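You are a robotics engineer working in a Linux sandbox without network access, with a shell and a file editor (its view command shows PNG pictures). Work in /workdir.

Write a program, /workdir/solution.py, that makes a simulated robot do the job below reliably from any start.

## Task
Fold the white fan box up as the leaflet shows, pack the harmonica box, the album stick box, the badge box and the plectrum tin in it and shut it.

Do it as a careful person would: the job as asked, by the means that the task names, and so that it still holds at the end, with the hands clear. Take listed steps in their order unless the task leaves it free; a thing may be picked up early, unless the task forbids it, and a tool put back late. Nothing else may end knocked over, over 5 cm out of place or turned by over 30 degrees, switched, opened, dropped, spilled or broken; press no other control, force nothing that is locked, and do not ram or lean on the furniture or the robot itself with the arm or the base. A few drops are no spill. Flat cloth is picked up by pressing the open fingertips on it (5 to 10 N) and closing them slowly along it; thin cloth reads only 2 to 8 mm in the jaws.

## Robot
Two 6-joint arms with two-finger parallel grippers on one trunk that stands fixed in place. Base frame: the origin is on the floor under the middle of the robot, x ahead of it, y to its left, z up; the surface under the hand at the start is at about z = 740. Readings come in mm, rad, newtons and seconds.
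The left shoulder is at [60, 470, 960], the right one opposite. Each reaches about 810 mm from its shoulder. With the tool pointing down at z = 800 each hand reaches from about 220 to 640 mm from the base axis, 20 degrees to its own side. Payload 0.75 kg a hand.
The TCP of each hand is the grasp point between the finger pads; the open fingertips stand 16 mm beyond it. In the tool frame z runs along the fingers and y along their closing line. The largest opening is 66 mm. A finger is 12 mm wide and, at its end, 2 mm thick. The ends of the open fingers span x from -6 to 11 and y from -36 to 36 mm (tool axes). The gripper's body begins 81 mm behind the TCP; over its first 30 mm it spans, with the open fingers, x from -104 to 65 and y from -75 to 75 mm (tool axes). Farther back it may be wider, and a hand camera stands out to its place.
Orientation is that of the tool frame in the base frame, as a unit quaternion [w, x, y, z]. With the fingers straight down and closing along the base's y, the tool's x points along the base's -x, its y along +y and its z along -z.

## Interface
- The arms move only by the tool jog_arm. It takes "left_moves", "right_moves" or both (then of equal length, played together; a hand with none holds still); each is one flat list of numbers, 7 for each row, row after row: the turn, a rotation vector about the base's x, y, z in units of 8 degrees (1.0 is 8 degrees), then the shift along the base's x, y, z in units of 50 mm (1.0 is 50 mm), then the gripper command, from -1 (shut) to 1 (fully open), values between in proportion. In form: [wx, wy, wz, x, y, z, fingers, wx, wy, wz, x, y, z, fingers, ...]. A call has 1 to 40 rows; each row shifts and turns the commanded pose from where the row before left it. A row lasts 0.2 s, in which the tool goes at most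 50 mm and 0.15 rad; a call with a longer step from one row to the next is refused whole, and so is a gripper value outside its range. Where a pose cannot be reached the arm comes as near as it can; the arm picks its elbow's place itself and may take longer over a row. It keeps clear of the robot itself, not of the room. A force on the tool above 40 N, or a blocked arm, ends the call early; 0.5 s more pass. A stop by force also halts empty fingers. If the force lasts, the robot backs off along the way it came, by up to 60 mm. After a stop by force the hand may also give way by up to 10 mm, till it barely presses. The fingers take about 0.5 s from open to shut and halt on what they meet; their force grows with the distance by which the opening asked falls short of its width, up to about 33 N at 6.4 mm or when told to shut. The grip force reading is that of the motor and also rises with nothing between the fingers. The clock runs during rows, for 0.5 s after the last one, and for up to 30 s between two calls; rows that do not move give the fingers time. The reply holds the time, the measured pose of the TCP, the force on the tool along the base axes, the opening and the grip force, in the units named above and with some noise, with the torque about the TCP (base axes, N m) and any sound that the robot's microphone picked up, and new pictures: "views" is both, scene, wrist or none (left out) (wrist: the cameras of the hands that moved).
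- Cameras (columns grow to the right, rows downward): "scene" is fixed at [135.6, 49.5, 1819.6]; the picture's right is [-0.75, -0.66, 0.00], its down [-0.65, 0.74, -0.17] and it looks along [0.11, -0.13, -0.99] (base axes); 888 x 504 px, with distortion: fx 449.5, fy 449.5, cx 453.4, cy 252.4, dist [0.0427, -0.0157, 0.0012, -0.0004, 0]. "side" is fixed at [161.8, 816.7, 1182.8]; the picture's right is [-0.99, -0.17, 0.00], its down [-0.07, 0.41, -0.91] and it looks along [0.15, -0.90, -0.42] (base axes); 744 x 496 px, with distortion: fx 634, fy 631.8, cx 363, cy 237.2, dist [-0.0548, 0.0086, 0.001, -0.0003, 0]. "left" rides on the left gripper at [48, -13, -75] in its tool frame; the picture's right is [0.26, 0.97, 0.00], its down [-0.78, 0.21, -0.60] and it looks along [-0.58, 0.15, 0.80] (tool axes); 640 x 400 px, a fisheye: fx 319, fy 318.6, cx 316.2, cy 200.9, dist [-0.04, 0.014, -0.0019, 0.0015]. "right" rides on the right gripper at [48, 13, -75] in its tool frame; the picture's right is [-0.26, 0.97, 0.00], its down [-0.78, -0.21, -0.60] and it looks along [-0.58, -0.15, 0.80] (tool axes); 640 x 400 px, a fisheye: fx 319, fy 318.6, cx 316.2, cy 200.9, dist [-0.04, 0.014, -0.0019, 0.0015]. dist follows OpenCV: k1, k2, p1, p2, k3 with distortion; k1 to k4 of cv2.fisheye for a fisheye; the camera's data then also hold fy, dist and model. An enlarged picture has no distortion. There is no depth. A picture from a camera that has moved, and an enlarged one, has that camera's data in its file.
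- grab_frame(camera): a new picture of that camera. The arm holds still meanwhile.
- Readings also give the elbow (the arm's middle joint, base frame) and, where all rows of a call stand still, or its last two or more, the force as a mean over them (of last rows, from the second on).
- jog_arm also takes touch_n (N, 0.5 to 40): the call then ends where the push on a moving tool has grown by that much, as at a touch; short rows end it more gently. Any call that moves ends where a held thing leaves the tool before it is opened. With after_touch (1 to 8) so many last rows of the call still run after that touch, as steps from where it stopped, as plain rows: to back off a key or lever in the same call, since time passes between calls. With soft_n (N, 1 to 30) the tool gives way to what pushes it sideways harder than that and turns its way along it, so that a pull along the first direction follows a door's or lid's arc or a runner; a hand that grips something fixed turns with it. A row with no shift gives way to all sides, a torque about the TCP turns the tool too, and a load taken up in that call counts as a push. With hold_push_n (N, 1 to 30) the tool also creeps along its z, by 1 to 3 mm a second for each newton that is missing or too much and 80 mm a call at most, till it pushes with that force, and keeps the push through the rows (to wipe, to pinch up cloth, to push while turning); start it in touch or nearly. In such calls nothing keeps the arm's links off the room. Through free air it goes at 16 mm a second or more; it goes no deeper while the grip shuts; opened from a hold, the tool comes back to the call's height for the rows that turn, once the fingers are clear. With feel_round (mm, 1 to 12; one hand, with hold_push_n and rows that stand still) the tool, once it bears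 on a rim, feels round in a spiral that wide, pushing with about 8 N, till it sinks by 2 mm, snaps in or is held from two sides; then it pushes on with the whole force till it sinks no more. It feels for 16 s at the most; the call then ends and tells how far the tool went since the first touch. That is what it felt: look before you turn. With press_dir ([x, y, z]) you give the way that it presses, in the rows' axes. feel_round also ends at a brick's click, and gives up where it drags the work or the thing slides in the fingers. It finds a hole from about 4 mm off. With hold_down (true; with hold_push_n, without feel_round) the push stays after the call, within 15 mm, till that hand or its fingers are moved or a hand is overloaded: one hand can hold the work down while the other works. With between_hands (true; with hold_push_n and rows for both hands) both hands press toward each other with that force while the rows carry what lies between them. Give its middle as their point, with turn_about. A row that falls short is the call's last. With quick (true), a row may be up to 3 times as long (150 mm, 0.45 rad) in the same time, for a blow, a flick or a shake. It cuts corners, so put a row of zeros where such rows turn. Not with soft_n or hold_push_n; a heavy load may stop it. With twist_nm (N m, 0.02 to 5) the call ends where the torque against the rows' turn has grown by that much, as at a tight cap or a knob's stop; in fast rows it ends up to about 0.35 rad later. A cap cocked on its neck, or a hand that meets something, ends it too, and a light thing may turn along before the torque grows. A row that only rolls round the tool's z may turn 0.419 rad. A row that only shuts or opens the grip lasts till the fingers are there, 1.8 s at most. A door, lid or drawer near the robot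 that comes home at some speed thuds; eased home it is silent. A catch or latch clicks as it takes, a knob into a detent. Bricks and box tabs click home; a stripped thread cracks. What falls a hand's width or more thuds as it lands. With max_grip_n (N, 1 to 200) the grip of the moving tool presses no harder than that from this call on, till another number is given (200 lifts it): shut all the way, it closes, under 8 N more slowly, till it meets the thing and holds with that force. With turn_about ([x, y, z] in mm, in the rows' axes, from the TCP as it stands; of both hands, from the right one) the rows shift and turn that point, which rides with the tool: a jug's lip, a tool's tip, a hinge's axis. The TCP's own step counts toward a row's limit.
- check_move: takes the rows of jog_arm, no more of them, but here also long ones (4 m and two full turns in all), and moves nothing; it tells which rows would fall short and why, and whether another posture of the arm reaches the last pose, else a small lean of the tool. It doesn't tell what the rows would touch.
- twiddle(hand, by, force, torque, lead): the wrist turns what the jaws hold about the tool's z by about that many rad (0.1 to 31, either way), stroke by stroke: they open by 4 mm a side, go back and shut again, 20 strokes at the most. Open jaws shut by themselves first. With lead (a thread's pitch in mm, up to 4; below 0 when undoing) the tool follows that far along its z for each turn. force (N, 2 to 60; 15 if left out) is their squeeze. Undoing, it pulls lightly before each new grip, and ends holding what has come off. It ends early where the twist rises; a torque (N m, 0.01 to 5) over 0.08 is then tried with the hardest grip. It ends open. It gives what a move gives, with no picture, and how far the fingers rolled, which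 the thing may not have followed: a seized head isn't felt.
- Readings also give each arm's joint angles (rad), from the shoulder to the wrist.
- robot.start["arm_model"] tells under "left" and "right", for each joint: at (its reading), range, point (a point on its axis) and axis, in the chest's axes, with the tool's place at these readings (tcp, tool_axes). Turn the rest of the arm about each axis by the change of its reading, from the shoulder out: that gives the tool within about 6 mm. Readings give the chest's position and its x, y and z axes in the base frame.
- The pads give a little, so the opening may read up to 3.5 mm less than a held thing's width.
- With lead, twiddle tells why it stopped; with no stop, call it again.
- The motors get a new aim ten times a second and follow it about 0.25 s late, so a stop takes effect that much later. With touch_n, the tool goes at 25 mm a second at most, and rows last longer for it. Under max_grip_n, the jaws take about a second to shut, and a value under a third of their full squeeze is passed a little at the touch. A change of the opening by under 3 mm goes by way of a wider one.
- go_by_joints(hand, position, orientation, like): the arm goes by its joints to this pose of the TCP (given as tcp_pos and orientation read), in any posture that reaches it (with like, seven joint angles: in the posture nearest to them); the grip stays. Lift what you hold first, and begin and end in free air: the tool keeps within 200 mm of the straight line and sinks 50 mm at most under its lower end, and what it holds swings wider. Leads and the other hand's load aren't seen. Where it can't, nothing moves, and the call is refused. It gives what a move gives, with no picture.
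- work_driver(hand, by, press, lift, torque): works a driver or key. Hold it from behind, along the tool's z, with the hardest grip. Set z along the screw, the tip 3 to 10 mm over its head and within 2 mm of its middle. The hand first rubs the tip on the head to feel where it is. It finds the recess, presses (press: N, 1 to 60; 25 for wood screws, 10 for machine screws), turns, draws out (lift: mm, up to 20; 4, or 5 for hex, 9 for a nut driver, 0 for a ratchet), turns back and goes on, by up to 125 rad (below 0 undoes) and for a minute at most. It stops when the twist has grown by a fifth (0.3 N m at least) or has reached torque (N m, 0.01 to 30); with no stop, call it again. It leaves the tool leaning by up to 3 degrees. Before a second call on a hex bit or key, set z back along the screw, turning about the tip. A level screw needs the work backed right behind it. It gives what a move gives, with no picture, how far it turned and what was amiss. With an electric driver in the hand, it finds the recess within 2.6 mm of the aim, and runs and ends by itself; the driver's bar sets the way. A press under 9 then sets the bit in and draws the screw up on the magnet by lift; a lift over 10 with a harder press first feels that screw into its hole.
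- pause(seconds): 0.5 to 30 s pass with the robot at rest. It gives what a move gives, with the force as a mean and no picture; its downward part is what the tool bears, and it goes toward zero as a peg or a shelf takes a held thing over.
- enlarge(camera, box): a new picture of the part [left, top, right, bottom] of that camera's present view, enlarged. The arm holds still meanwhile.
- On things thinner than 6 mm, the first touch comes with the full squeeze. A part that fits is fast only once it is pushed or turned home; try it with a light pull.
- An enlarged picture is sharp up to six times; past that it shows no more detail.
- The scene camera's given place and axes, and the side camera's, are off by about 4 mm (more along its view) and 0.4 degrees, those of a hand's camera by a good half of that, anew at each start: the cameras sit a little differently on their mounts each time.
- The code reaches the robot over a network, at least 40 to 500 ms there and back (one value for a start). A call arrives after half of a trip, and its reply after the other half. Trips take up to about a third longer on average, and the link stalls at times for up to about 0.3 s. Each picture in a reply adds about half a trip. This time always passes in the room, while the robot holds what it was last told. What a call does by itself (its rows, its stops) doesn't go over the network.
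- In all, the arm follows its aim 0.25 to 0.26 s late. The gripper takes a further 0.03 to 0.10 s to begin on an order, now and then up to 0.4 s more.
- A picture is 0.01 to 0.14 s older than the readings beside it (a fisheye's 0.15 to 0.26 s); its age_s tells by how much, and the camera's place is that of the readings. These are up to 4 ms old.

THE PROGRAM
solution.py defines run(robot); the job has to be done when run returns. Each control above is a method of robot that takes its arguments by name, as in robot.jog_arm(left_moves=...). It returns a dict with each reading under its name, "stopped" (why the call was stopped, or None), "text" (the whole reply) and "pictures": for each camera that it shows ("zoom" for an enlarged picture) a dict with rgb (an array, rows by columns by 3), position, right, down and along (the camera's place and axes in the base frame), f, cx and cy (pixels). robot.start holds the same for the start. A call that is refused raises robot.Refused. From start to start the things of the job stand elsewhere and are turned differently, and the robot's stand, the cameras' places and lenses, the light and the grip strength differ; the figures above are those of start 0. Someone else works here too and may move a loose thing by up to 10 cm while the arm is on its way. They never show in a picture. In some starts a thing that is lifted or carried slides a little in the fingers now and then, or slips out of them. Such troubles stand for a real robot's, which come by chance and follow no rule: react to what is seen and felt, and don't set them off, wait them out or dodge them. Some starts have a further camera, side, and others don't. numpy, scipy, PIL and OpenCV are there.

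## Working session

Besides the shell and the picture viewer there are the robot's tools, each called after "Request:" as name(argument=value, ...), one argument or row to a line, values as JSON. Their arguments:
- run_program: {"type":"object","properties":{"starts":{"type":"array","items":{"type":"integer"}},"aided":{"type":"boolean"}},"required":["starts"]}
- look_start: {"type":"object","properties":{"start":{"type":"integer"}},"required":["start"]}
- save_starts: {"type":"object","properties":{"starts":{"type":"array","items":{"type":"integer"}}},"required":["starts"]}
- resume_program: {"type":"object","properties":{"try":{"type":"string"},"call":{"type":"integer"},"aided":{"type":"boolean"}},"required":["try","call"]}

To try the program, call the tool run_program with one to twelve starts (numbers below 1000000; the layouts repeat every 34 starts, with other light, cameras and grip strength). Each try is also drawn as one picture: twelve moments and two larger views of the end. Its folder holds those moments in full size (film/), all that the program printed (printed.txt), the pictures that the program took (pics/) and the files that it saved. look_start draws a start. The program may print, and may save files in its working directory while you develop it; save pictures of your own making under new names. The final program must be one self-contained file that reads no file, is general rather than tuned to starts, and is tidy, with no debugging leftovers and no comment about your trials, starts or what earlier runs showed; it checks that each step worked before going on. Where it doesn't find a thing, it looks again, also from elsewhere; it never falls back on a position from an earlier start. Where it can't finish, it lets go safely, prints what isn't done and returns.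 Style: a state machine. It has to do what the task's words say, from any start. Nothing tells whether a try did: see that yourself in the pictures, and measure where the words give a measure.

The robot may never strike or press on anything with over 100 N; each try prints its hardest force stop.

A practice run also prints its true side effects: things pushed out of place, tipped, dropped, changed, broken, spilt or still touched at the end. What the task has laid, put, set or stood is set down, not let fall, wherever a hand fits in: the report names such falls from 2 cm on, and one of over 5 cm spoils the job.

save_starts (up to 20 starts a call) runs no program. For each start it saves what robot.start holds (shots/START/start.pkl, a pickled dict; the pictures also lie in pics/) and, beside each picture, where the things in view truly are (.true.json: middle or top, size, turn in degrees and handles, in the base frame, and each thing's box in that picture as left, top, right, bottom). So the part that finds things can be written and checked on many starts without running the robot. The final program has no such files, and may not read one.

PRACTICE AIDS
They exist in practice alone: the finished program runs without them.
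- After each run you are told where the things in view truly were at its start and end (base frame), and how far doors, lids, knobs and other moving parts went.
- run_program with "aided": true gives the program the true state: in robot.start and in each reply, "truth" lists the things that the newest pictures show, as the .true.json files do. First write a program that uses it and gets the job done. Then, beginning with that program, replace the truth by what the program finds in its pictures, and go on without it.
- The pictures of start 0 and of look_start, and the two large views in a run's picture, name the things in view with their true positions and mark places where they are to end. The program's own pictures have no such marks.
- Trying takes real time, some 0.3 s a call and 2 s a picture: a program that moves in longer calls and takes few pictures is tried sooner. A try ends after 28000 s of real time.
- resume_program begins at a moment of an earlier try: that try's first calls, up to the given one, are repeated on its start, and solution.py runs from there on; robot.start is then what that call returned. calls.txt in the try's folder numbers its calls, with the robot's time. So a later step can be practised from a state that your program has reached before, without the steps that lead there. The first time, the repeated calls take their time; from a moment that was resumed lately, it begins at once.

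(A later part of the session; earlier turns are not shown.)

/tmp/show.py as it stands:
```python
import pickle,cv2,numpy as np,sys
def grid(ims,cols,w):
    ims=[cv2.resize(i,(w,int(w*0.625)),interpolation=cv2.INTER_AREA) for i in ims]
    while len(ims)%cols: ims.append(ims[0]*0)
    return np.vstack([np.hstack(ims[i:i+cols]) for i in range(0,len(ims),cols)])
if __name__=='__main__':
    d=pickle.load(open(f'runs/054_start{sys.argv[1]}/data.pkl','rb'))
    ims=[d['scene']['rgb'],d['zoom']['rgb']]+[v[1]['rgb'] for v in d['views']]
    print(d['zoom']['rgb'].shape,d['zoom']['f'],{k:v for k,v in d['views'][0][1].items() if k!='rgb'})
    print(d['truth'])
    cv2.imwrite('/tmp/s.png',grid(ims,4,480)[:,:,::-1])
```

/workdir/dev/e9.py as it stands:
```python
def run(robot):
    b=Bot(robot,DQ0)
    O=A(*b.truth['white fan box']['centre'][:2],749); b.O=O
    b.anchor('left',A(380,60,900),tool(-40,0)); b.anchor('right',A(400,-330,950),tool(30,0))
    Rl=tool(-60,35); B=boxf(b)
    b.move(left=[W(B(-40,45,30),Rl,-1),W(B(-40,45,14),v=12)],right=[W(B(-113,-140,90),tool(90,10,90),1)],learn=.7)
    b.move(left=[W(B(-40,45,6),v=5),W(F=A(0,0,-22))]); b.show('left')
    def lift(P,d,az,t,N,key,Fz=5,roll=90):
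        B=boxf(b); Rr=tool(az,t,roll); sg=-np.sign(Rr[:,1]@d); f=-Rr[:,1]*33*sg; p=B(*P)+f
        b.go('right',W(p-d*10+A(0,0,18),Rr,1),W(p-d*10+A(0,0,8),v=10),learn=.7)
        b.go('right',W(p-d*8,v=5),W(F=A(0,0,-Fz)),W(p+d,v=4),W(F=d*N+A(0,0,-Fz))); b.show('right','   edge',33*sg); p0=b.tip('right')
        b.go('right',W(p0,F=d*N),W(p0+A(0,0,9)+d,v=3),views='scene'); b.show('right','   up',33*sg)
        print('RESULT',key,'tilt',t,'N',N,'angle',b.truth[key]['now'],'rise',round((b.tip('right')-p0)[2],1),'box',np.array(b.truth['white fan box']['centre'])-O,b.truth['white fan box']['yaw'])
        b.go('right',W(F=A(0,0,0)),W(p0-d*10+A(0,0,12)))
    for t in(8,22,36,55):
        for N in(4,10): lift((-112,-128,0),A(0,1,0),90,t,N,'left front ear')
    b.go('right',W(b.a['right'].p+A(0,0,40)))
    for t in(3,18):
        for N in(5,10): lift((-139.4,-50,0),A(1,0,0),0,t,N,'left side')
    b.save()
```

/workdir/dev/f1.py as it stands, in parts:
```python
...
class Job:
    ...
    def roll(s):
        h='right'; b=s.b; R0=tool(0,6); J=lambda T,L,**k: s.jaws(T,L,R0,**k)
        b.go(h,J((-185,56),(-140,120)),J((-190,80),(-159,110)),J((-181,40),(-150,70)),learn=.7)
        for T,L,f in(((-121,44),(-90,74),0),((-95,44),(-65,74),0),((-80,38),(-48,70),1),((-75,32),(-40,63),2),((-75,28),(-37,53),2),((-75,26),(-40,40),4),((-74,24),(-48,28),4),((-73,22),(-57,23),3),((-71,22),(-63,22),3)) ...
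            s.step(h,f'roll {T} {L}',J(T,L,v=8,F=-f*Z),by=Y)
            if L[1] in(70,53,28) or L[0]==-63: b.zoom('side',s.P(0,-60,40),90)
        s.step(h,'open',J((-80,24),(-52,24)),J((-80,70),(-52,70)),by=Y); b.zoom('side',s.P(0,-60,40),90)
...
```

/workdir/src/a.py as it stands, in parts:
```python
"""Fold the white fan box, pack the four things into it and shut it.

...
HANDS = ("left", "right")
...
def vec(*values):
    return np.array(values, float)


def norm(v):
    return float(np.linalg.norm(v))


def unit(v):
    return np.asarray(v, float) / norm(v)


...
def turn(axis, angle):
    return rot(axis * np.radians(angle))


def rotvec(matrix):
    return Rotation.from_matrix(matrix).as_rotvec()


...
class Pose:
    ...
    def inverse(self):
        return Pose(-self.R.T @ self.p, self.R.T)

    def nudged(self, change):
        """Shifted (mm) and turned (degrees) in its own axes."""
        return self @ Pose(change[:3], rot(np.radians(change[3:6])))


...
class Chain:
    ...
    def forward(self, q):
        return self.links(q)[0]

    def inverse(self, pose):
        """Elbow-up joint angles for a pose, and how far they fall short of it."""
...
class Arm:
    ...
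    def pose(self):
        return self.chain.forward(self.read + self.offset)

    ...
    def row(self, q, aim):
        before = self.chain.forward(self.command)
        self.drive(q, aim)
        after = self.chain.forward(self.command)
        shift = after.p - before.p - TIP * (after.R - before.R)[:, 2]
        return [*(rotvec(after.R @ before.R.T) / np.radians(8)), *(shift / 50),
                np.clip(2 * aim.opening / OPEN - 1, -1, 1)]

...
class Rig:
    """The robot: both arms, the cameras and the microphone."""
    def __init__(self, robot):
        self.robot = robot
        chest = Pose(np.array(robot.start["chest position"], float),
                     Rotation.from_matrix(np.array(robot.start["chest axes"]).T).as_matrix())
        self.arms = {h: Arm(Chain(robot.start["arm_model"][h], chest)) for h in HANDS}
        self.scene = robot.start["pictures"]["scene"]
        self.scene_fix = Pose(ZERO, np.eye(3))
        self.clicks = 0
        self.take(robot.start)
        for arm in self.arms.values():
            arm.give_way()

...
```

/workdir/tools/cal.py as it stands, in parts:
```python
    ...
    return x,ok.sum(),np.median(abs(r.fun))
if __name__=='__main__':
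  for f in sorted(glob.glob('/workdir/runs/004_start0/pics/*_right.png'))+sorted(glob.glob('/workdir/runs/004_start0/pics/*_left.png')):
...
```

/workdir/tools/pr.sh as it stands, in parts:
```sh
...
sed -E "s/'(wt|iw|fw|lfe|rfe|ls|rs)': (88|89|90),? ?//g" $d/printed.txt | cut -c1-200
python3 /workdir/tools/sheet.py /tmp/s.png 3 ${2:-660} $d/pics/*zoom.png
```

```bash
cd /workdir; cat > src/b.py <<'E'


# ---------------------------------------------------------------- pictures

def camera_pose(picture):
    axes = np.array([picture["right"], picture["down"], picture["along"]]).T
    return Pose(np.array(picture["position"], float), Rotation.from_matrix(axes).as_matrix())


def white_of(picture):
    """The colour that a camera gives to white things, from a picture with white card in it."""
    rgb = cv2.GaussianBlur(picture["rgb"], (0, 0), 1.5).reshape(-1, 3).astype(float)
    rgb = rgb[(rgb.max(1) < 248) & (rgb[:, 0] < 1.3 * rgb[:, 2]) & (rgb[:, 2] < 1.3 * rgb[:, 0])]
    white = np.median(rgb[rgb.min(1) >= np.percentile(rgb.min(1), 93)], 0)
    return white / white.mean()


def ramp(value, low, high):
    return np.clip((value - low) / (high - low), 0, 1)


def sample(image, uv):
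    uv = np.asarray(uv, np.float32)
    flat = uv.reshape(len(uv), -1, 2)
    return cv2.remap(image, flat[..., 0], flat[..., 1], cv2.INTER_LINEAR).reshape(uv.shape[:-1])


class View:
    """A picture, the pose of its camera and, for a hand camera, the arm's posture."""

    def __init__(self, picture, pose, white, hand=None, joints=None, seat=None):
        self.picture, self.pose, self.white = picture, pose, white
        self.hand, self.joints, self.seat = hand, joints, seat
        self.size = picture["rgb"].shape[1::-1]
        self.cache = {}

    def project(self, points, pose=None):
        x, y, z = np.moveaxis((pose or self.pose).inverse()(points), -1, 0)
        camera, d = self.picture, self.picture.get("dist")
        if camera.get("model") == "fisheye":
            r = np.maximum(np.hypot(x, y), 1e-9)
            a = np.arctan2(r, z)
            k = a * (1 + a**2 * (d[0] + a**2 * (d[1] + a**2 * (d[2] + a**2 * d[3])))) / r
            x, y = x * k, y * k
        else:
            x, y = x / np.maximum(z, 1), y / np.maximum(z, 1)
            if d is not None:
                r = np.minimum(x * x + y * y, 2)
                k = 1 + r * (d[0] + r * (d[1] + r * d[4]))
                x, y = (x * k + 2 * d[2] * x * y + d[3] * (r + 2 * x * x),
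                        y * k + 2 * d[3] * x * y + d[2] * (r + 2 * y * y))
        return np.stack([x * camera["f"] + camera["cx"], y * camera.get("fy", camera["f"]) + camera["cy"]], -1)

    def maps(self, colour):
        """How much each pixel has this colour, how much it is background, and the level that steps between them."""
        if colour not in self.cache:
            rgb = cv2.GaussianBlur(self.picture["rgb"].astype(np.float32), (0, 0), 0.7) / self.white
            r, g, b = np.moveaxis(np.log(rgb + 8), -1, 0)
            lit = ramp(rgb.max(2), 55, 85)
            if colour == "white":
                inside = ramp(r - b, 0.22, 0.12) * ramp(rgb.min(2), 85, 115)
                outside = ramp(r - b, 0.16, 0.26) * ramp(rgb[..., 0], 35, 55)
                level = rgb[..., 2] / 120
            else:
                inside = {"blue": lambda: ramp(b - r, 0.3, 0.7) * ramp(b - g, 0.1, 0.3),
                          "green": lambda: ramp(g - r, 0.15, 0.45) * ramp(g - b, 0.05, 0.2),
                          "yellow": lambda: ramp(g - b, 0.6, 0.9) * ramp(r - g, 0.45, 0.3),
                          "red": lambda: ramp(r - g, 0.45, 0.8) * ramp(g - b, 0.45, 0.3)}[colour]()
                inside = inside * ramp(rgb.max(2), 22, 36)
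                outside, level = (1 - inside) * lit, inside
            self.cache[colour] = [np.ascontiguousarray(m, np.float32) for m in (inside, outside, level)]
        return self.cache[colour]

    def ground(self, colour, corner, shape, step, height):
        """The colour's map as seen from straight above: +1 on it, -1 on background, 0 where hidden."""
        grid = np.stack([*np.indices(shape) * step + np.reshape(corner, (2, 1, 1)), np.full(shape, height)], -1)
        inside, outside, _ = self.maps(colour)
        return sample(inside - outside, self.project(grid))

    def normals(self, points, along, outward):
        uv = self.project(points)
        tangent = self.project(points + along) - uv
        normal = tangent[:, ::-1] * [1, -1] / np.maximum(np.linalg.norm(tangent, axis=1), 1e-6)[:, None]
        across = ((self.project(points + outward) - uv) * normal).sum(1)
        return uv, normal * np.sign(across)[:, None]

    def steps(self, colour, uv, normal, offsets):
        """How clearly the colour ends at these pixel offsets across each edge."""
        inside, outside, level = self.maps(colour)
        at = uv[:, None] + offsets[..., None] * normal[:, None]
        n = normal[:, None]
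        return (np.clip(sample(level, at - n) - sample(level, at + n), 0, None)
                * np.minimum(sample(inside, at - 2.5 * n), sample(inside, at - 4.5 * n))
                * np.maximum(sample(outside, at + 2 * n), sample(outside, at + 3.5 * n)))

    def match(self, colour, edges, reach):
        """Look for the model's edges within reach (mm) of where they should be."""
        uv, normal = self.normals(*edges)
        scale = self.picture["f"] / np.linalg.norm(edges[0] - self.pose.p, axis=1)
        count = int(np.clip(reach * np.median(scale), 4, 60))
        span = np.linspace(-1, 1, 2 * count + 1)
        offsets = np.maximum(reach * scale, 2.5)[:, None] * span
        steps = self.steps(colour, uv, normal, offsets)
        best = np.clip((steps * (1 - 0.6 * span**2)).argmax(1), 1, 2 * count - 1)
        rows = np.arange(len(uv))
        a, b, c = (steps[rows, best + k] for k in (-1, 0, 1))
        shift = offsets[rows, best] + (offsets[:, 1] - offsets[:, 0]) * np.clip(
            (c - a) / np.maximum(2 * (2 * b - a - c), 1e-3), -1, 1)
        found = b > 0.12
        inside, outside, _ = self.maps(colour)
        seen = sample(inside + outside, uv[:, None] + np.array([-3, 3])[:, None] * normal[:, None]).min(1) > 0.5
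        return Match(found, (uv + shift[:, None] * normal)[found], normal[found], scale[found], int((seen | found).sum()))


@dataclass
class Match:
    found: np.ndarray
    uv: np.ndarray
    normal: np.ndarray
    scale: np.ndarray       # pixels a mm
    seen: int               # edge points that nothing hides

    def misfit(self, uv):
        """Distances from the model's edge points, in units of their uncertainty."""
        return ((uv - self.uv) * self.normal).sum(1) / np.hypot(0.6, 0.4 * self.scale)


def fit(views, colour, model, spread, reaches, camera=lambda view, x: view.pose):
    """Parameters, expected within spread of zero, that lay a model's edges on those in the views.

    model(x, eye) gives the edges that show from eye and a function that places their points for
    other parameters. Returns the parameters, the matches and the share of visible edges that agree.
    """
    x = np.zeros(len(spread))
    for reach in reaches:
        pairs = []
        for view in views:
            placed = View(view.picture, camera(view, x), view.white)
            placed.cache = view.cache
            edges, place = model(x, placed.pose.p)
            if len(edges[0]):
                pairs.append((view, placed.match(colour, edges, reach), place))

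        def misfit(x):
            return np.concatenate([[]] + [match.misfit(view.project(place(x)[match.found], camera(view, x)))
                                          for view, match, place in pairs])

        def residuals(x, soft=max(1.0, reach / 4)):
            e = misfit(x) / soft
            return np.concatenate([soft * np.sign(e) * np.sqrt(np.log1p(e * e)) / 2, x / spread])

        x = least_squares(residuals, x, x_scale=spread, max_nfev=8, method="trf").x
    agree = int((abs(misfit(x)) < 2.5).sum())
    return x, agree, agree / max(1, sum(match.seen for _, match, _ in pairs))


# ---------------------------------------------------------------- the card

CARD = 3.0      # thickness


def mirrored(half):
    return half + [(-x, y) for x, y in half[::-1]]


class Panel:
    """A piece of the blank: its outline when flat, and the crease on which it turns upward."""

    def __init__(self, parent, pivot, axis, outline):
        self.parent, self.pivot, self.axis = parent, vec(*pivot, CARD / 2), axis
        self.outline = np.array(outline, float)
        if cv2.contourArea(self.outline.astype(np.float32), True) < 0:
            self.outline = self.outline[::-1]
        ends = list(zip(self.outline, np.roll(self.outline, -1, 0)))
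        self.inward = np.array([[*unit((a[1] - b[1], b[0] - a[0])), 0] for a, b in ends])
        points = [(a + (b - a) * (i + 0.5) / n, k) for k, (a, b) in enumerate(ends)
                  for n in [int(norm(b - a) / 5)] for i in range(n)]
        self.points = np.array([[*p, CARD / 2] for p, _ in points]).reshape(-1, 3)
        self.outward = -self.inward[[k for _, k in points]]

    def holds(self, points):
        """Which points of the flat blank lie on this panel, whose outline is all but convex."""
        return (((points[:, None, :2] - self.outline) * self.inward[:, :2]).sum(2) > -0.3).all(1)


def blank_panels():
    """The panels by name; +1 in a name is the side away from the robot, -1 the near side."""
    panels = {"floor": Panel(None, (0, 0), X, mirrored([(89, -71), (89, 72)])),
              "front": Panel("floor", (0, -71), -X, mirrored([(90, -122), (90, -71)])),
              "top": Panel("front", (0, -122), -X, mirrored([(85.2, -129), (85.5, -122)])),
              "inner": Panel("top", (0, -129), -X, mirrored([(82.6, -178.2), (85.2, -129)])),
              "back": Panel("floor", (0, 72), X, mirrored([(88.7, 72), (88.7, 123)])),
              "lid": Panel("back", (0, 123), X, mirrored([(85, 123), (85, 256)])),
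              "flap": Panel("lid", (0, 256), X, mirrored([(79, 256), (67.3, 297.7)]))}
    for s in (1, -1):
        def side(*outline):
            return [(s * x, y) for x, y in outline]
        panels["tab", s] = Panel("inner", (0, -178.2), -X, side((33.5, -181.3), (63.8, -181.3), (67, -178.2), (31, -178.2)))
        panels["side", s] = Panel("floor", (s * 89, 0), -s * Y, side((89, -68.2), (139.4, -68.2), (139.4, 68.6), (89, 68.6)))
        panels["front ear", s] = Panel(("side", s), (0, -68.2), -X, side(
            (92.2, -68.2), (92.2, -128), (127.4, -128), (137.4, -108.4), (137.4, -68.2)))
        panels["back ear", s] = Panel(("side", s), (0, 68.6), X, side(
            (92.3, 68.6), (92.3, 126), (127.5, 126), (137.6, 105.4), (137.4, 68.6)))
        panels["wing", s] = Panel("lid", (s * 84.5, 0), -s * Y, side(
            (85, 128.6), (92.2, 130.3), (101, 135.7), (109.7, 145.2), (117.7, 157.3), (127, 175.3), (127, 232), (85, 248)))
    return panels


PANELS = blank_panels()


@dataclass
class Box:
    """Where the card is, and by how much each crease is folded."""
    pose: Pose
    angles: dict = field(default_factory=dict)

    def folded(self, angles):
        return Box(self.pose, {**self.angles, **angles})

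    def frames(self):
        frames = {None: self.pose}
        for name, panel in PANELS.items():
            frames[name] = frames[panel.parent]
            if self.angles.get(name):
                R = turn(panel.axis, self.angles[name])
                frames[name] = frames[name] @ Pose(panel.pivot - R @ panel.pivot, R)
        del frames[None]
        return frames

    def corners(self):
        return np.vstack([frame(np.insert(PANELS[name].outline, 2, CARD, 1)) for name, frame in self.frames().items()])

    def edges(self, eye, names=None):
        """The borders of the white faces that show from eye, and a function that places them on another Box."""
        frames, parts = self.frames(), []
        for name in names or PANELS:
            panel, sight = PANELS[name], frames[name].inverse()(eye)
            if abs(sight[2]) > 0.08 * norm(sight[:2] - panel.outline.mean(0)):
                parts.append((name, panel.points + Z * np.sign(sight[2]) * CARD / 2, panel.outward))
        if not parts:
            return (np.zeros((0, 3)),) * 3, None

        def place(box):
            frames = box.frames()
            return np.vstack([frames[name](points) for name, points, _ in parts])

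        points = place(self)
        outward = np.vstack([out @ frames[name].R.T for name, _, out in parts])
        along = np.vstack([np.cross(Z, out) @ frames[name].R.T for name, _, out in parts])
        keep = np.ones(len(points), bool)
        for name, frame in frames.items():
            origin, target = frame.inverse()(eye), frame.inverse()(points + 1.5 * outward)
            way = target - origin
            t = (CARD / 2 + np.sign(origin[2]) * CARD / 2 - origin[2]) / np.where(abs(way[:, 2]) > 1e-6, way[:, 2], 1e-6)
            behind = (t - 1) * np.linalg.norm(way, axis=1)
            keep &= ~(PANELS[name].holds(origin + t[:, None] * way) & (t > 0) & (behind < 6))
        return (points[keep], along[keep], outward[keep]), lambda box: place(box)[keep]


def on_board(pose, x):
    """A pose shifted by x[0], x[1] and turned by x[2] about the upright."""
    return pose.nudged(vec(x[0], x[1], 0, 0, 0, x[2]))


def search_box(view, box, within, turns):
    """The box, shifted and turned to where its silhouette best covers the white in a view from above."""
    step, best = 3.0, (-np.inf, None)
    for angle in turns:
        trial = Box(on_board(box.pose, (0, 0, angle)), box.angles)
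        shadows = []
        for name, frame in trial.frames().items():
            way = frame(np.insert(PANELS[name].outline, 2, CARD, 1)) - view.pose.p
            shadows.append((view.pose.p + way * (box.pose.p[2] + CARD - view.pose.p[2]) / way[:, 2:])[:, :2])
        low, high = np.vstack(shadows).min(0) - 24, np.vstack(shadows).max(0) + 24
        mask = np.zeros(((high - low) / step).astype(int), np.uint8)
        for shadow in shadows:
            cv2.fillPoly(mask, [np.round((shadow - low)[:, ::-1] / step * 16).astype(np.int32)], 1, shift=4)
        template = 2.5 * (mask - cv2.dilate(mask, np.ones((11, 11), np.uint8)).astype(np.float32)) + mask
        count = int(within / step)
        ground = view.ground("white", low - count * step, np.add(mask.shape, 2 * count), step, box.pose.p[2] + CARD)
        _, score, _, (j, i) = cv2.minMaxLoc(cv2.matchTemplate(ground, template, cv2.TM_CCORR))
        if score > best[0]:
            best = score, Box(Pose(trial.pose.p + step * vec(i - count, j - count, 0), trial.pose.R), box.angles)
    return best[1]


def fit_box(view, box, creases=(), panels=None, reaches=(12, 6, 3, 2)):
    """The box laid on its edges in a view, with the named creases free, and how well it agrees."""
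    def changed(x):
        return Box(on_board(box.pose, x), {**box.angles, **{
            name: box.angles.get(name, 0) + change for name, change in zip(creases, x[3:])}})

    def model(x, eye):
        edges, place = changed(x).edges(eye, panels)
        return edges, lambda x: place(changed(x))

    x, count, share = fit([view], "white", model, vec(15, 15, 4, *[12] * len(creases)), reaches)
    return changed(x), count, share


def calibrate(rig, blank, above, views):
    """Fit the arms' joint offsets, the cameras' mounts and the blank's place to views of the flat blank."""
    def changed(x):
        return Box(blank.pose.nudged(vec(*x[:3], 0, 0, x[3])))

    def unpack(x, hand):
        first = 10 + 12 * HANDS.index(hand)
        arm = rig.arms[hand]
        return arm.offset + np.radians(x[first:first + 6]), arm.mount + x[first + 6:first + 12]

    def camera(view, x):
        if view.hand is None:
            return view.pose.nudged(x[4:10])
        offset, mount = unpack(x, view.hand)
        return rig.arms[view.hand].chain.forward(view.joints + offset) @ view.seat.nudged(mount)

    def model(x, eye):
        edges, place = changed(x).edges(eye)
        points = changed(x).pose.inverse()(edges[0])
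        return edges, lambda x: changed(x).pose(points)

    spread = vec(15, 15, 0.5, 2, 4, 4, 6, 0.4, 0.4, 0.4, *[2, 2, 2, 2, 2, 2, 2, 2, 2.5, 0.25, 0.25, 0.25] * 2)
    x, _, share = fit([above, *views], "white", model, spread, (30, 20, 12, 7, 4, 2.5), camera)
    rig.scene_fix = camera(above, x) @ camera_pose(above.picture).inverse()
    for hand, arm in rig.arms.items():
        arm.offset, arm.mount = unpack(x, hand)
    return changed(x), share
E
cat > /tmp/t1.py <<'E'
import sys,pickle,time
exec(open('/workdir/src/a.py').read()+open('/workdir/src/b.py').read())
np.set_printoptions(precision=2,suppress=True,linewidth=200)
class Fake:
    def __init__(s,start): s.start=start
def overlay(v,pose,edges):
    im=v.picture['rgb'].copy()
    for u in v.project(edges[0],pose):
        if abs(u).max()<5000: cv2.circle(im,tuple(np.round(u*16).astype(int).tolist()),16,(255,0,0),-1,cv2.LINE_AA,4)
    return im
def load(n):
    d=pickle.load(open(f'/workdir/runs/054_start{n}/data.pkl','rb')); rig=Rig(Fake(d['start']))
    W={'scene':white_of(d['scene'])}; vs=[]
    for h,pic,q,sp,sR,tag in d['views']:
        W.setdefault(h,white_of(pic)); seat=Pose(sp,sR); v=View(pic,rig.arms[h].chain.forward(q)@seat,W[h],h,q,seat); v.tag=tag; vs.append(v)
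    sc=View(d['scene'],camera_pose(d['scene']),W['scene']); zm=View(d['zoom'],camera_pose(d['zoom']),W['scene'])
    return d,rig,sc,zm,vs,W
if __name__=='__main__':
  for n in sys.argv[1:]:
    d,rig,sc,zm,vs,W=load(n); t=time.time()
    b=search_box(sc,Box(Pose(vec(440,-90,749),np.eye(3))),240,range(-21,22,3)); t1=time.time()
    b,c,s=fit_box(zm,b); T=d['truth']['white fan box']; print(n,W,'\n found',b.pose.p,np.degrees(rotvec(b.pose.R)),c,s,T['centre'],T['yaw'],t1-t,time.time()-t1)
    t=time.time(); V=[v for v in vs if v.tag=='blank']
    b,s=calibrate(rig,b,zm,V); print(' cal',b.pose.p,np.degrees(rotvec(b.pose.R)),s,time.time()-t)
    for h,a in rig.arms.items(): print('  ',h,np.degrees(a.offset),a.mount)
    sys.path.append('/tmp'); from show import grid
    ims=[]
    for v in V:
        a=rig.arms[v.hand]; p=a.chain.forward(v.joints+a.offset)@v.seat.nudged(a.mount); ims.append(overlay(v,p,b.edges(p.p)[0]))
    p=rig.scene_fix@zm.pose; ims.append(overlay(zm,p,b.edges(p.p)[0]))
    cv2.imwrite('/tmp/s.png',grid(ims,4,500)[:,:,::-1])
E
python3 /tmp/t1.py 0 5 15 22 28 8
```

```text
0 {'scene': array([1.02, 1.01, 0.97]), 'left': array([1.07, 1.  , 0.94]), 'right': array([0.96, 1.02, 1.03])} 
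 found [ 405.31 -131.24  749.  ] [ 0.    0.   -0.19] 297 0.7754569190600522 [412.0, -129.0, 750.0] 0.0 0.10618329048156738 0.08545565605163574
 cal [ 407.8  -131.64  749.39] [ 0.   0.  -0.4] 0.8394904458598726 3.8578805923461914
   left [-0.61 -0.11  0.19  2.69  0.21  0.22] [-0.03  1.81  1.33 -0.33  0.27  0.2 ]
   right [-0.95 -0.1   0.05  1.23  2.15 -2.04] [ 0.59 -2.18  0.98 -0.2   0.23  0.12]
5 {'scene': array([1.07, 1.01, 0.92]), 'left': array([0.97, 1.01, 1.02]), 'right': array([1.02, 1.02, 0.96])} 
 found [360.09 -72.26 749.  ] [0.   0.   0.48] 346 0.9033942558746736 [362.0, -79.0, 750.0] 0.0 0.10031723976135254 0.08966469764709473
 cal [362.44 -76.77 749.3 ] [0.   0.   0.54] 0.8081833060556465 4.54757833480835
   left [-0.98 -0.1  -0.05  1.34  1.91  2.32] [-0.53  1.4  -0.45  0.04  0.07  0.01]
   right [ 1.57  1.06 -1.62 -3.09  1.32  2.78] [ 1.22  1.5   1.11 -0.57  0.12  0.13]
15 {'scene': array([1.03, 1.02, 0.95]), 'left': array([1.02, 1.01, 0.97]), 'right': array([0.99, 1.01, 1.  ])} 
 found [408.44  -3.77 749.  ] [ 0.    0.   -0.66] 312 0.8167539267015707 [404.0, -12.0, 750.0] 0.0 0.10166001319885254 0.08242225646972656
 cal [402.78 -15.58 749.54] [ 0.    0.   -1.19] 0.7837576538833387 4.565391302108765
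   left [ 0.17 -0.26  0.16  1.5  -1.26 -0.27] [ 0.96 -1.62 -1.91  0.01 -0.02 -0.02]
   right [-1.89 -0.34  0.3   3.    2.37  3.34] [ 0.3  -2.44  1.37 -0.14  0.03  0.08]
22 {'scene': array([1.03, 1.01, 0.96]), 'left': array([1.03, 1.02, 0.95]), 'right': array([1.01, 1.01, 0.98])} 
 found [ 396.58 -112.48  749.  ] [ 0.    0.   -0.32] 309 0.8089005235602095 [402.0, -114.0, 750.0] 0.0 0.11108207702636719 0.0807344913482666
 cal [ 401.07 -109.95  749.34] [ 0.    0.   -0.04] 0.7951728636660144 4.203833818435669
   left [-0.35  0.23 -0.09 -0.26  1.42 -0.4 ] [-0.2   0.98  3.38 -0.14 -0.11 -0.07]
   right [ 0.9   0.33 -0.44 -1.17 -0.54  2.86] [ 1.8   0.47 -2.11 -0.01  0.18  0.16]
28 {'scene': array([0.99, 1.01, 1.  ]), 'left': array([1.  , 1.02, 0.98]), 'right': array([1.02, 1.01, 0.97])} 
 found [400.6  -16.64 749.  ] [0.   0.   0.02] 296 0.8065395095367848 [408.0, -24.0, 750.0] 0.0 0.1034231185913086 0.08939790725708008
 cal [410.93 -21.92 749.29] [ 0.    0.   -0.18] 0.8352902804957599 4.374771356582642
   left [ 0.32  0.24  0.12 -0.94 -1.45 -0.24] [-0.23  2.73 -2.6  -0.07  0.17  0.14]
   right [ 0.25  0.59 -0.9  -0.13  0.16 -0.33] [-0.94  0.7   1.44 -0.04 -0.    0.01]
8 {'scene': array([1.05, 1.01, 0.95]), 'left': array([1.01, 1.02, 0.98]), 'right': array([1.03, 1.02, 0.95])} 
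 found [ 510.8  -173.99  749.  ] [ 0.  0. -0.] 332 0.8736842105263158 [512.0, -179.0, 750.0] 0.0 0.09820985794067383 0.0791175365447998
 cal [ 519.11 -179.83  749.1 ] [ 0.    0.   -0.08] 0.8282508630609896 4.035200834274292
   left [-1.11  0.06 -0.1   3.03 -2.05 -0.43] [ 0.42  0.21 -2.65 -0.21  0.05  0.05]
   right [-1.03 -0.2   0.05  2.49 -2.1   0.07] [-0.35  2.47  4.05 -0.1   0.19  0.16]
```

```bash
cd /workdir; cp /tmp/t1.py tools/t1.py; cp /tmp/show.py tools/show.py
```

```text
(no output)
```

View /tmp/s.png

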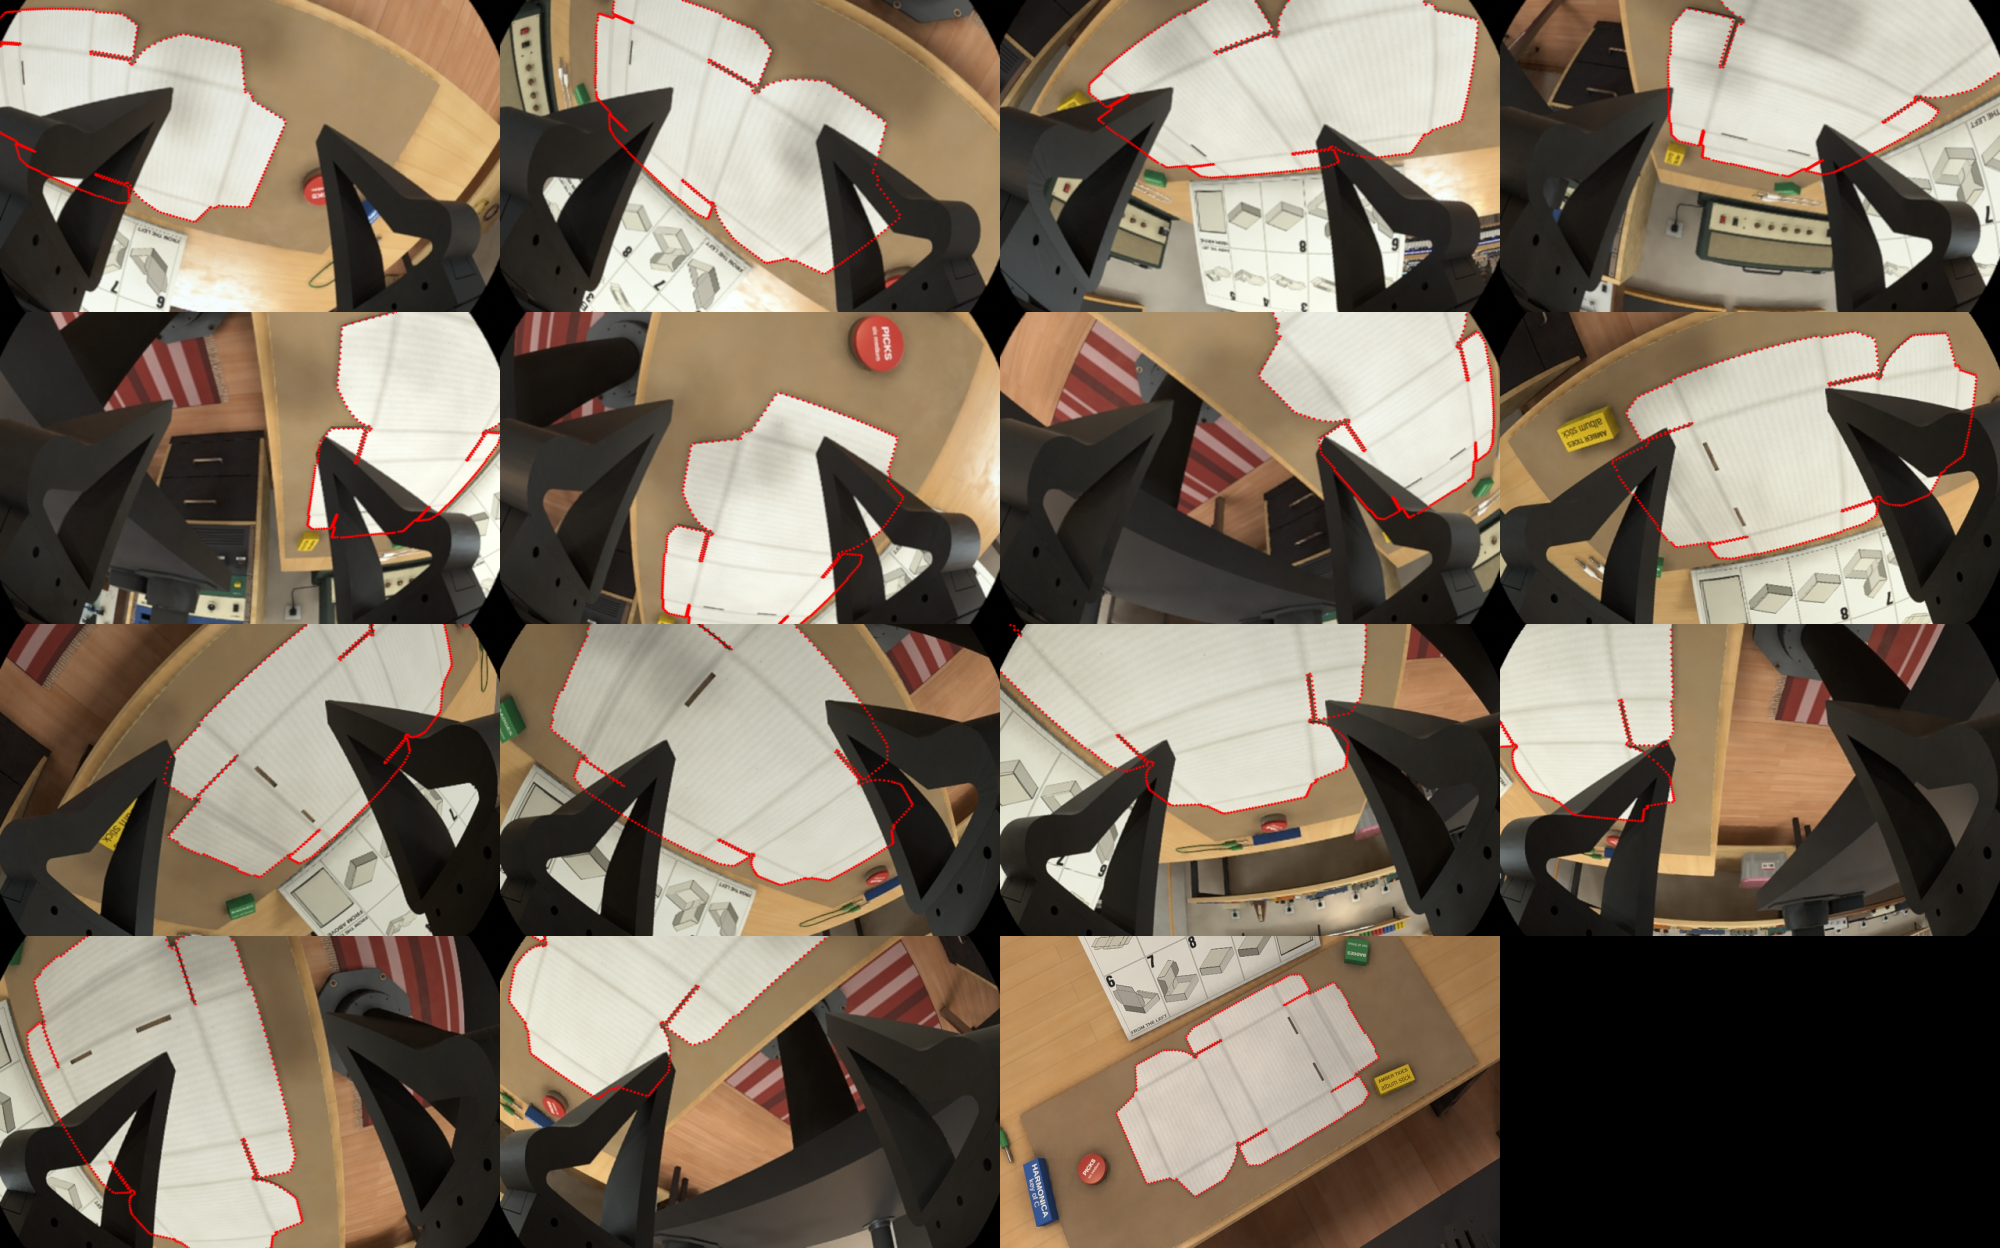

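```bash
cd /workdir; cat > tools/t2.py <<'E'
exec(open('/workdir/tools/t1.py').read().split("if __name__")[0])
out={}
for n in (0,5,8,15,22,28):
    d,rig,sc,zm,vs,W=load(n); T=d['truth']['white fan box']
    b=search_box(sc,Box(Pose(vec(440,-90,749),np.eye(3))),240,range(-21,22,3)); b,c,s=fit_box(zm,b)
    V=[v for v in vs if v.tag=='blank']; b,s=calibrate(rig,b,zm,V); rows=[]
    for v in V:
        a=rig.arms[v.hand]; tip=a.chain.forward(v.joints+a.offset); seat=v.seat.nudged(a.mount); p=tip@seat
        def model(x,eye):
            e,_=b.edges(eye); return e,lambda x:e[0]
        x,c,s=fit([v],'white',model,vec(8,8,8,2,2,2),(4,2.5,2),lambda v,x:p.nudged(x))
        p2=p.nudged(x); e=(p2@seat.inverse()).p-tip.p; print(n,v.hand[0],e,x[3:],c,round(s,2))
        rel=b.pose.inverse()@p2; rows.append((v.hand,v.joints,v.seat.p,v.seat.R,rel.p,rel.R,c))
    out[n]=dict(rows=rows,truth=T,blank=(b.pose.p,b.pose.R),mount={h:a.mount for h,a in rig.arms.items()},start=d['start'])
pickle.dump(out,open('/tmp/perview.pkl','wb'))
E
python3 tools/t2.py | head -44
```

```text
0 l [-0.47  0.69 -0.48] [-0.16 -0.23  0.04] 97 1.0
0 l [0.01 0.13 0.35] [ 0.05  0.01 -0.01] 161 0.94
0 l [-0.52 -0.07  0.11] [-0.06  0.1   0.04] 168 0.8
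0 l [-0.26  0.01 -0.11] [-0.09 -0.04  0.01] 164 0.88
0 l [-0.17 -0.3  -0.45] [-0.03  0.12  0.03] 215 0.9
0 l [-0.42  0.07 -0.5 ] [-0.09  0.12  0.04] 205 0.8
0 l [-0.16 -0.08 -0.23] [0.02 0.   0.09] 232 0.9
0 r [ 0.55 -0.56 -0.31] [ 0.05 -0.02  0.03] 90 0.78
0 r [ 0.28 -0.17  0.26] [ 0.17 -0.03  0.02] 142 0.73
0 r [-1.38  0.03 -0.2 ] [-0.24 -0.19 -0.07] 174 0.81
0 r [-0.02  0.57 -0.3 ] [-0.03  0.02  0.08] 168 0.97
0 r [ 0.19 -0.73  0.11] [-0.01 -0.02 -0.08] 174 0.87
0 r [-0.02 -0.21 -0.65] [-0.11 -0.09 -0.02] 167 0.78
0 r [-0.04 -0.45 -0.04] [-0.04 -0.   -0.08] 186 0.81
5 l [ 0.22  0.47 -0.1 ] [ 0.11 -0.16  0.07] 130 0.8
5 l [0.51 0.86 0.21] [ 0.26 -0.02  0.02] 113 0.84
5 l [0.63 0.38 0.09] [ 0.19 -0.04 -0.1 ] 150 0.97
5 l [ 0.19  0.25 -0.17] [-0.   -0.03 -0.08] 132 0.85
5 l [ 0.33 -0.42 -0.14] [-0.29 -0.01 -0.3 ] 209 0.88
5 l [0.15 0.02 0.01] [ 0.   -0.02  0.02] 216 0.93
5 l [ 0.77 -0.18 -0.52] [-0.1  -0.12 -0.02] 226 0.86
5 r [0.66 0.42 1.01] [ 0.28 -0.18  0.03] 75 0.65
5 r [ 0.66 -1.32 -2.16] [0.16 0.44 0.11] 113 0.72
5 r [-0.48  0.02  0.22] [-0.05 -0.12 -0.04] 131 0.66
5 r [0.22 0.22 0.04] [0.06 0.27 0.17] 144 0.8
5 r [ 1.37  0.14 -0.4 ] [-0.19  0.22  0.04] 172 0.73
5 r [ 1.01 -0.58 -1.74] [-0.25  0.29  0.12] 139 0.65
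5 r [ 0.79 -0.14 -0.24] [-0.08  0.08 -0.09] 175 0.71
8 l [0.58 0.12 0.36] [0.18 0.07 0.1 ] 183 0.82
8 l [0.29 0.06 0.32] [ 0.1   0.04 -0.01] 212 0.82
8 l [-0.23  0.19  0.13] [-0.03 -0.08  0.01] 223 0.8
8 l [-0.89 -0.38 -0.32] [-0.07  0.16  0.09] 192 0.75
8 l [ 0.25  0.08 -0.06] [-0.03  0.04  0.01] 153 0.83
8 l [ 0.15 -0.03 -0.17] [ 0.02 -0.04 -0.07] 201 0.78
8 l [0.82 0.57 0.13] [-0.15 -0.2   0.12] 171 0.78
8 r [-0.12 -0.69 -0.78] [-0.06  0.12  0.08] 225 0.81
8 r [ 0.06 -0.54  0.04] [ 0.07  0.11 -0.01] 191 0.82
8 r [ 0.02 -0.69 -0.75] [-0.14  0.08 -0.03] 185 0.84
8 r [-0.62  0.18 -0.21] [-0.06 -0.03 -0.08] 159 0.94
8 r [ 0.11 -0.44 -0.67] [-0.07 -0.05 -0.12] 108 0.87
8 r [ 0.12 -0.26 -0.41] [-0.1  -0.02 -0.07] 209 0.86
8 r [-0.61 -0.36 -0.33] [ 0.1  -0.08 -0.14] 141 0.99
15 l [0.58 1.26 0.11] [ 0.22 -0.22  0.04] 147 0.85
15 l [0.43 0.72 0.45] [ 0.21  0.04 -0.06] 108 0.81
```

```bash
cd /workdir; cat > tools/t3.py <<'E'
exec(open('/workdir/tools/t1.py').read().split("if __name__")[0])
P=pickle.load(open('/tmp/perview.pkl','rb')); ims=[]; acc={}
for n in (0,5,8,15,22,28):
    d,rig,sc,zm,vs,W=load(n)
    for h in HANDS:
        V=[v for v in vs if v.hand==h]; mx=np.percentile([v.picture['rgb'].max(2) for v in V],80,axis=0).astype(np.uint8)
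        for mount in (np.zeros(6),P[n]['mount'][h])[1:]:
          seat=V[0].seat.nudged(mount); row=[]
          for s in(-1,1):
            g=np.stack(np.meshgrid(np.arange(-15,15,.2),s*33+np.arange(-12,12,.2),indexing='ij'),-1); g=np.concatenate([g,g[...,:1]*0],-1)
            im=sample(mx,V[0].project(g,seat)); im=cv2.cvtColor(im,cv2.COLOR_GRAY2BGR)
            for k in range(0,150,25): im[k,::3]=(0,0,255)
            for k in range(10,120,25): im[::3,k]=(0,0,255)
            row.append(im)
          ims.append(np.hstack(row))
    # outline residuals
    b=Box(Pose(*P[n]['blank'])); 
    for v,r in zip([v for v in vs if v.tag=='blank'],P[n]['rows']):
        v.pose=b.pose@Pose(r[4],r[5]); e,_=b.edges(v.pose.p); m=v.match('white',e,2.5)
        loc=b.pose.inverse()(e[0])[m.found]; uv=v.project(e[0][m.found]); per=((v.project(e[0][m.found]+e[2][m.found])-uv)*m.normal).sum(1)
        mis=((m.uv-uv)*m.normal).sum(1)/per; out=(e[2]@b.pose.R)[m.found]
        for l,o,x,k in zip(loc,out,mis,per):
            if k>1.2: acc.setdefault((round(abs(o[0]),2),round(o[1],2),round(abs(l[0])*abs(o[0])+l[1]*o[1])),[]).append((x,np.sign(l[0])))
for k in sorted(acc):
    a=np.array(acc[k]); 
    if len(a)>20: print(k,len(a),np.round([np.median(a[:,0]),np.median(a[a[:,1]>0,0]),np.median(a[a[:,1]<0,0]),a[:,0].std()],2))
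cv2.imwrite('/tmp/s.png',np.vstack([np.hstack(ims[0::2]),np.hstack(ims[1::2])]))
E
python3 tools/t3.py 2>&1 | grep -v -i warn
```

```text
(np.float64(0.0), np.float64(-1.0), 122) 26 [1.48 1.46 1.5  0.2 ]
(np.float64(0.0), np.float64(-1.0), 128) 155 [0.12 0.09 0.15 0.17]
(np.float64(0.0), np.float64(-1.0), 178) 326 [-0.03 -0.04 -0.02  0.1 ]
(np.float64(0.0), np.float64(-1.0), 181) 201 [-0.12 -0.16 -0.09  0.09]
(np.float64(0.0), np.float64(1.0), 123) 28 [0.23 0.19 0.24 0.34]
(np.float64(0.0), np.float64(1.0), 126) 151 [-0.    0.01 -0.04  0.15]
(np.float64(0.0), np.float64(1.0), 298) 78 [-0.17 -0.1  -0.23  0.19]
(np.float64(0.23), np.float64(-0.97), -106) 26 [0.08 0.07 0.12 0.15]
(np.float64(0.36), np.float64(0.93), 262) 90 [-0.05  0.08 -0.1   0.3 ]
(np.float64(0.52), np.float64(-0.85), -63) 35 [0.25 0.18 0.27 0.18]
(np.float64(0.74), np.float64(-0.68), -17) 31 [0.1  0.09 0.11 0.11]
(np.float64(0.83), np.float64(-0.55), 11) 31 [0.08 0.08 0.03 0.1 ]
(np.float64(0.89), np.float64(-0.46), 32) 54 [0.07 0.07 0.08 0.09]
(np.float64(0.89), np.float64(-0.45), 172) 44 [-0.02 -0.11 -0.01  0.1 ]
(np.float64(0.9), np.float64(0.44), 170) 48 [0.13 0.23 0.09 0.14]
(np.float64(0.96), np.float64(0.27), 145) 80 [0.21 0.31 0.19 0.12]
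(np.float64(1.0), np.float64(-0.05), 92) 193 [0.24 0.22 0.25 0.19]
(np.float64(1.0), np.float64(-0.01), 137) 91 [0.04 0.09 0.03 0.08]
(np.float64(1.0), np.float64(0.0), 85) 43 [ 0.16 -0.13  0.19  0.39]
(np.float64(1.0), np.float64(0.0), 89) 222 [ 0.   -0.01  0.    0.19]
(np.float64(1.0), np.float64(0.0), 90) 31 [-0.23 -0.81 -0.15  0.46]
(np.float64(1.0), np.float64(0.0), 92) 271 [0.42 0.46 0.4  0.23]
(np.float64(1.0), np.float64(0.0), 127) 83 [-0.01  0.05 -0.02  0.1 ]
(np.float64(1.0), np.float64(0.0), 137) 94 [0.04 0.03 0.05 0.09]
(np.float64(1.0), np.float64(-0.0), 139) 361 [0.01 0.   0.02 0.08]
```

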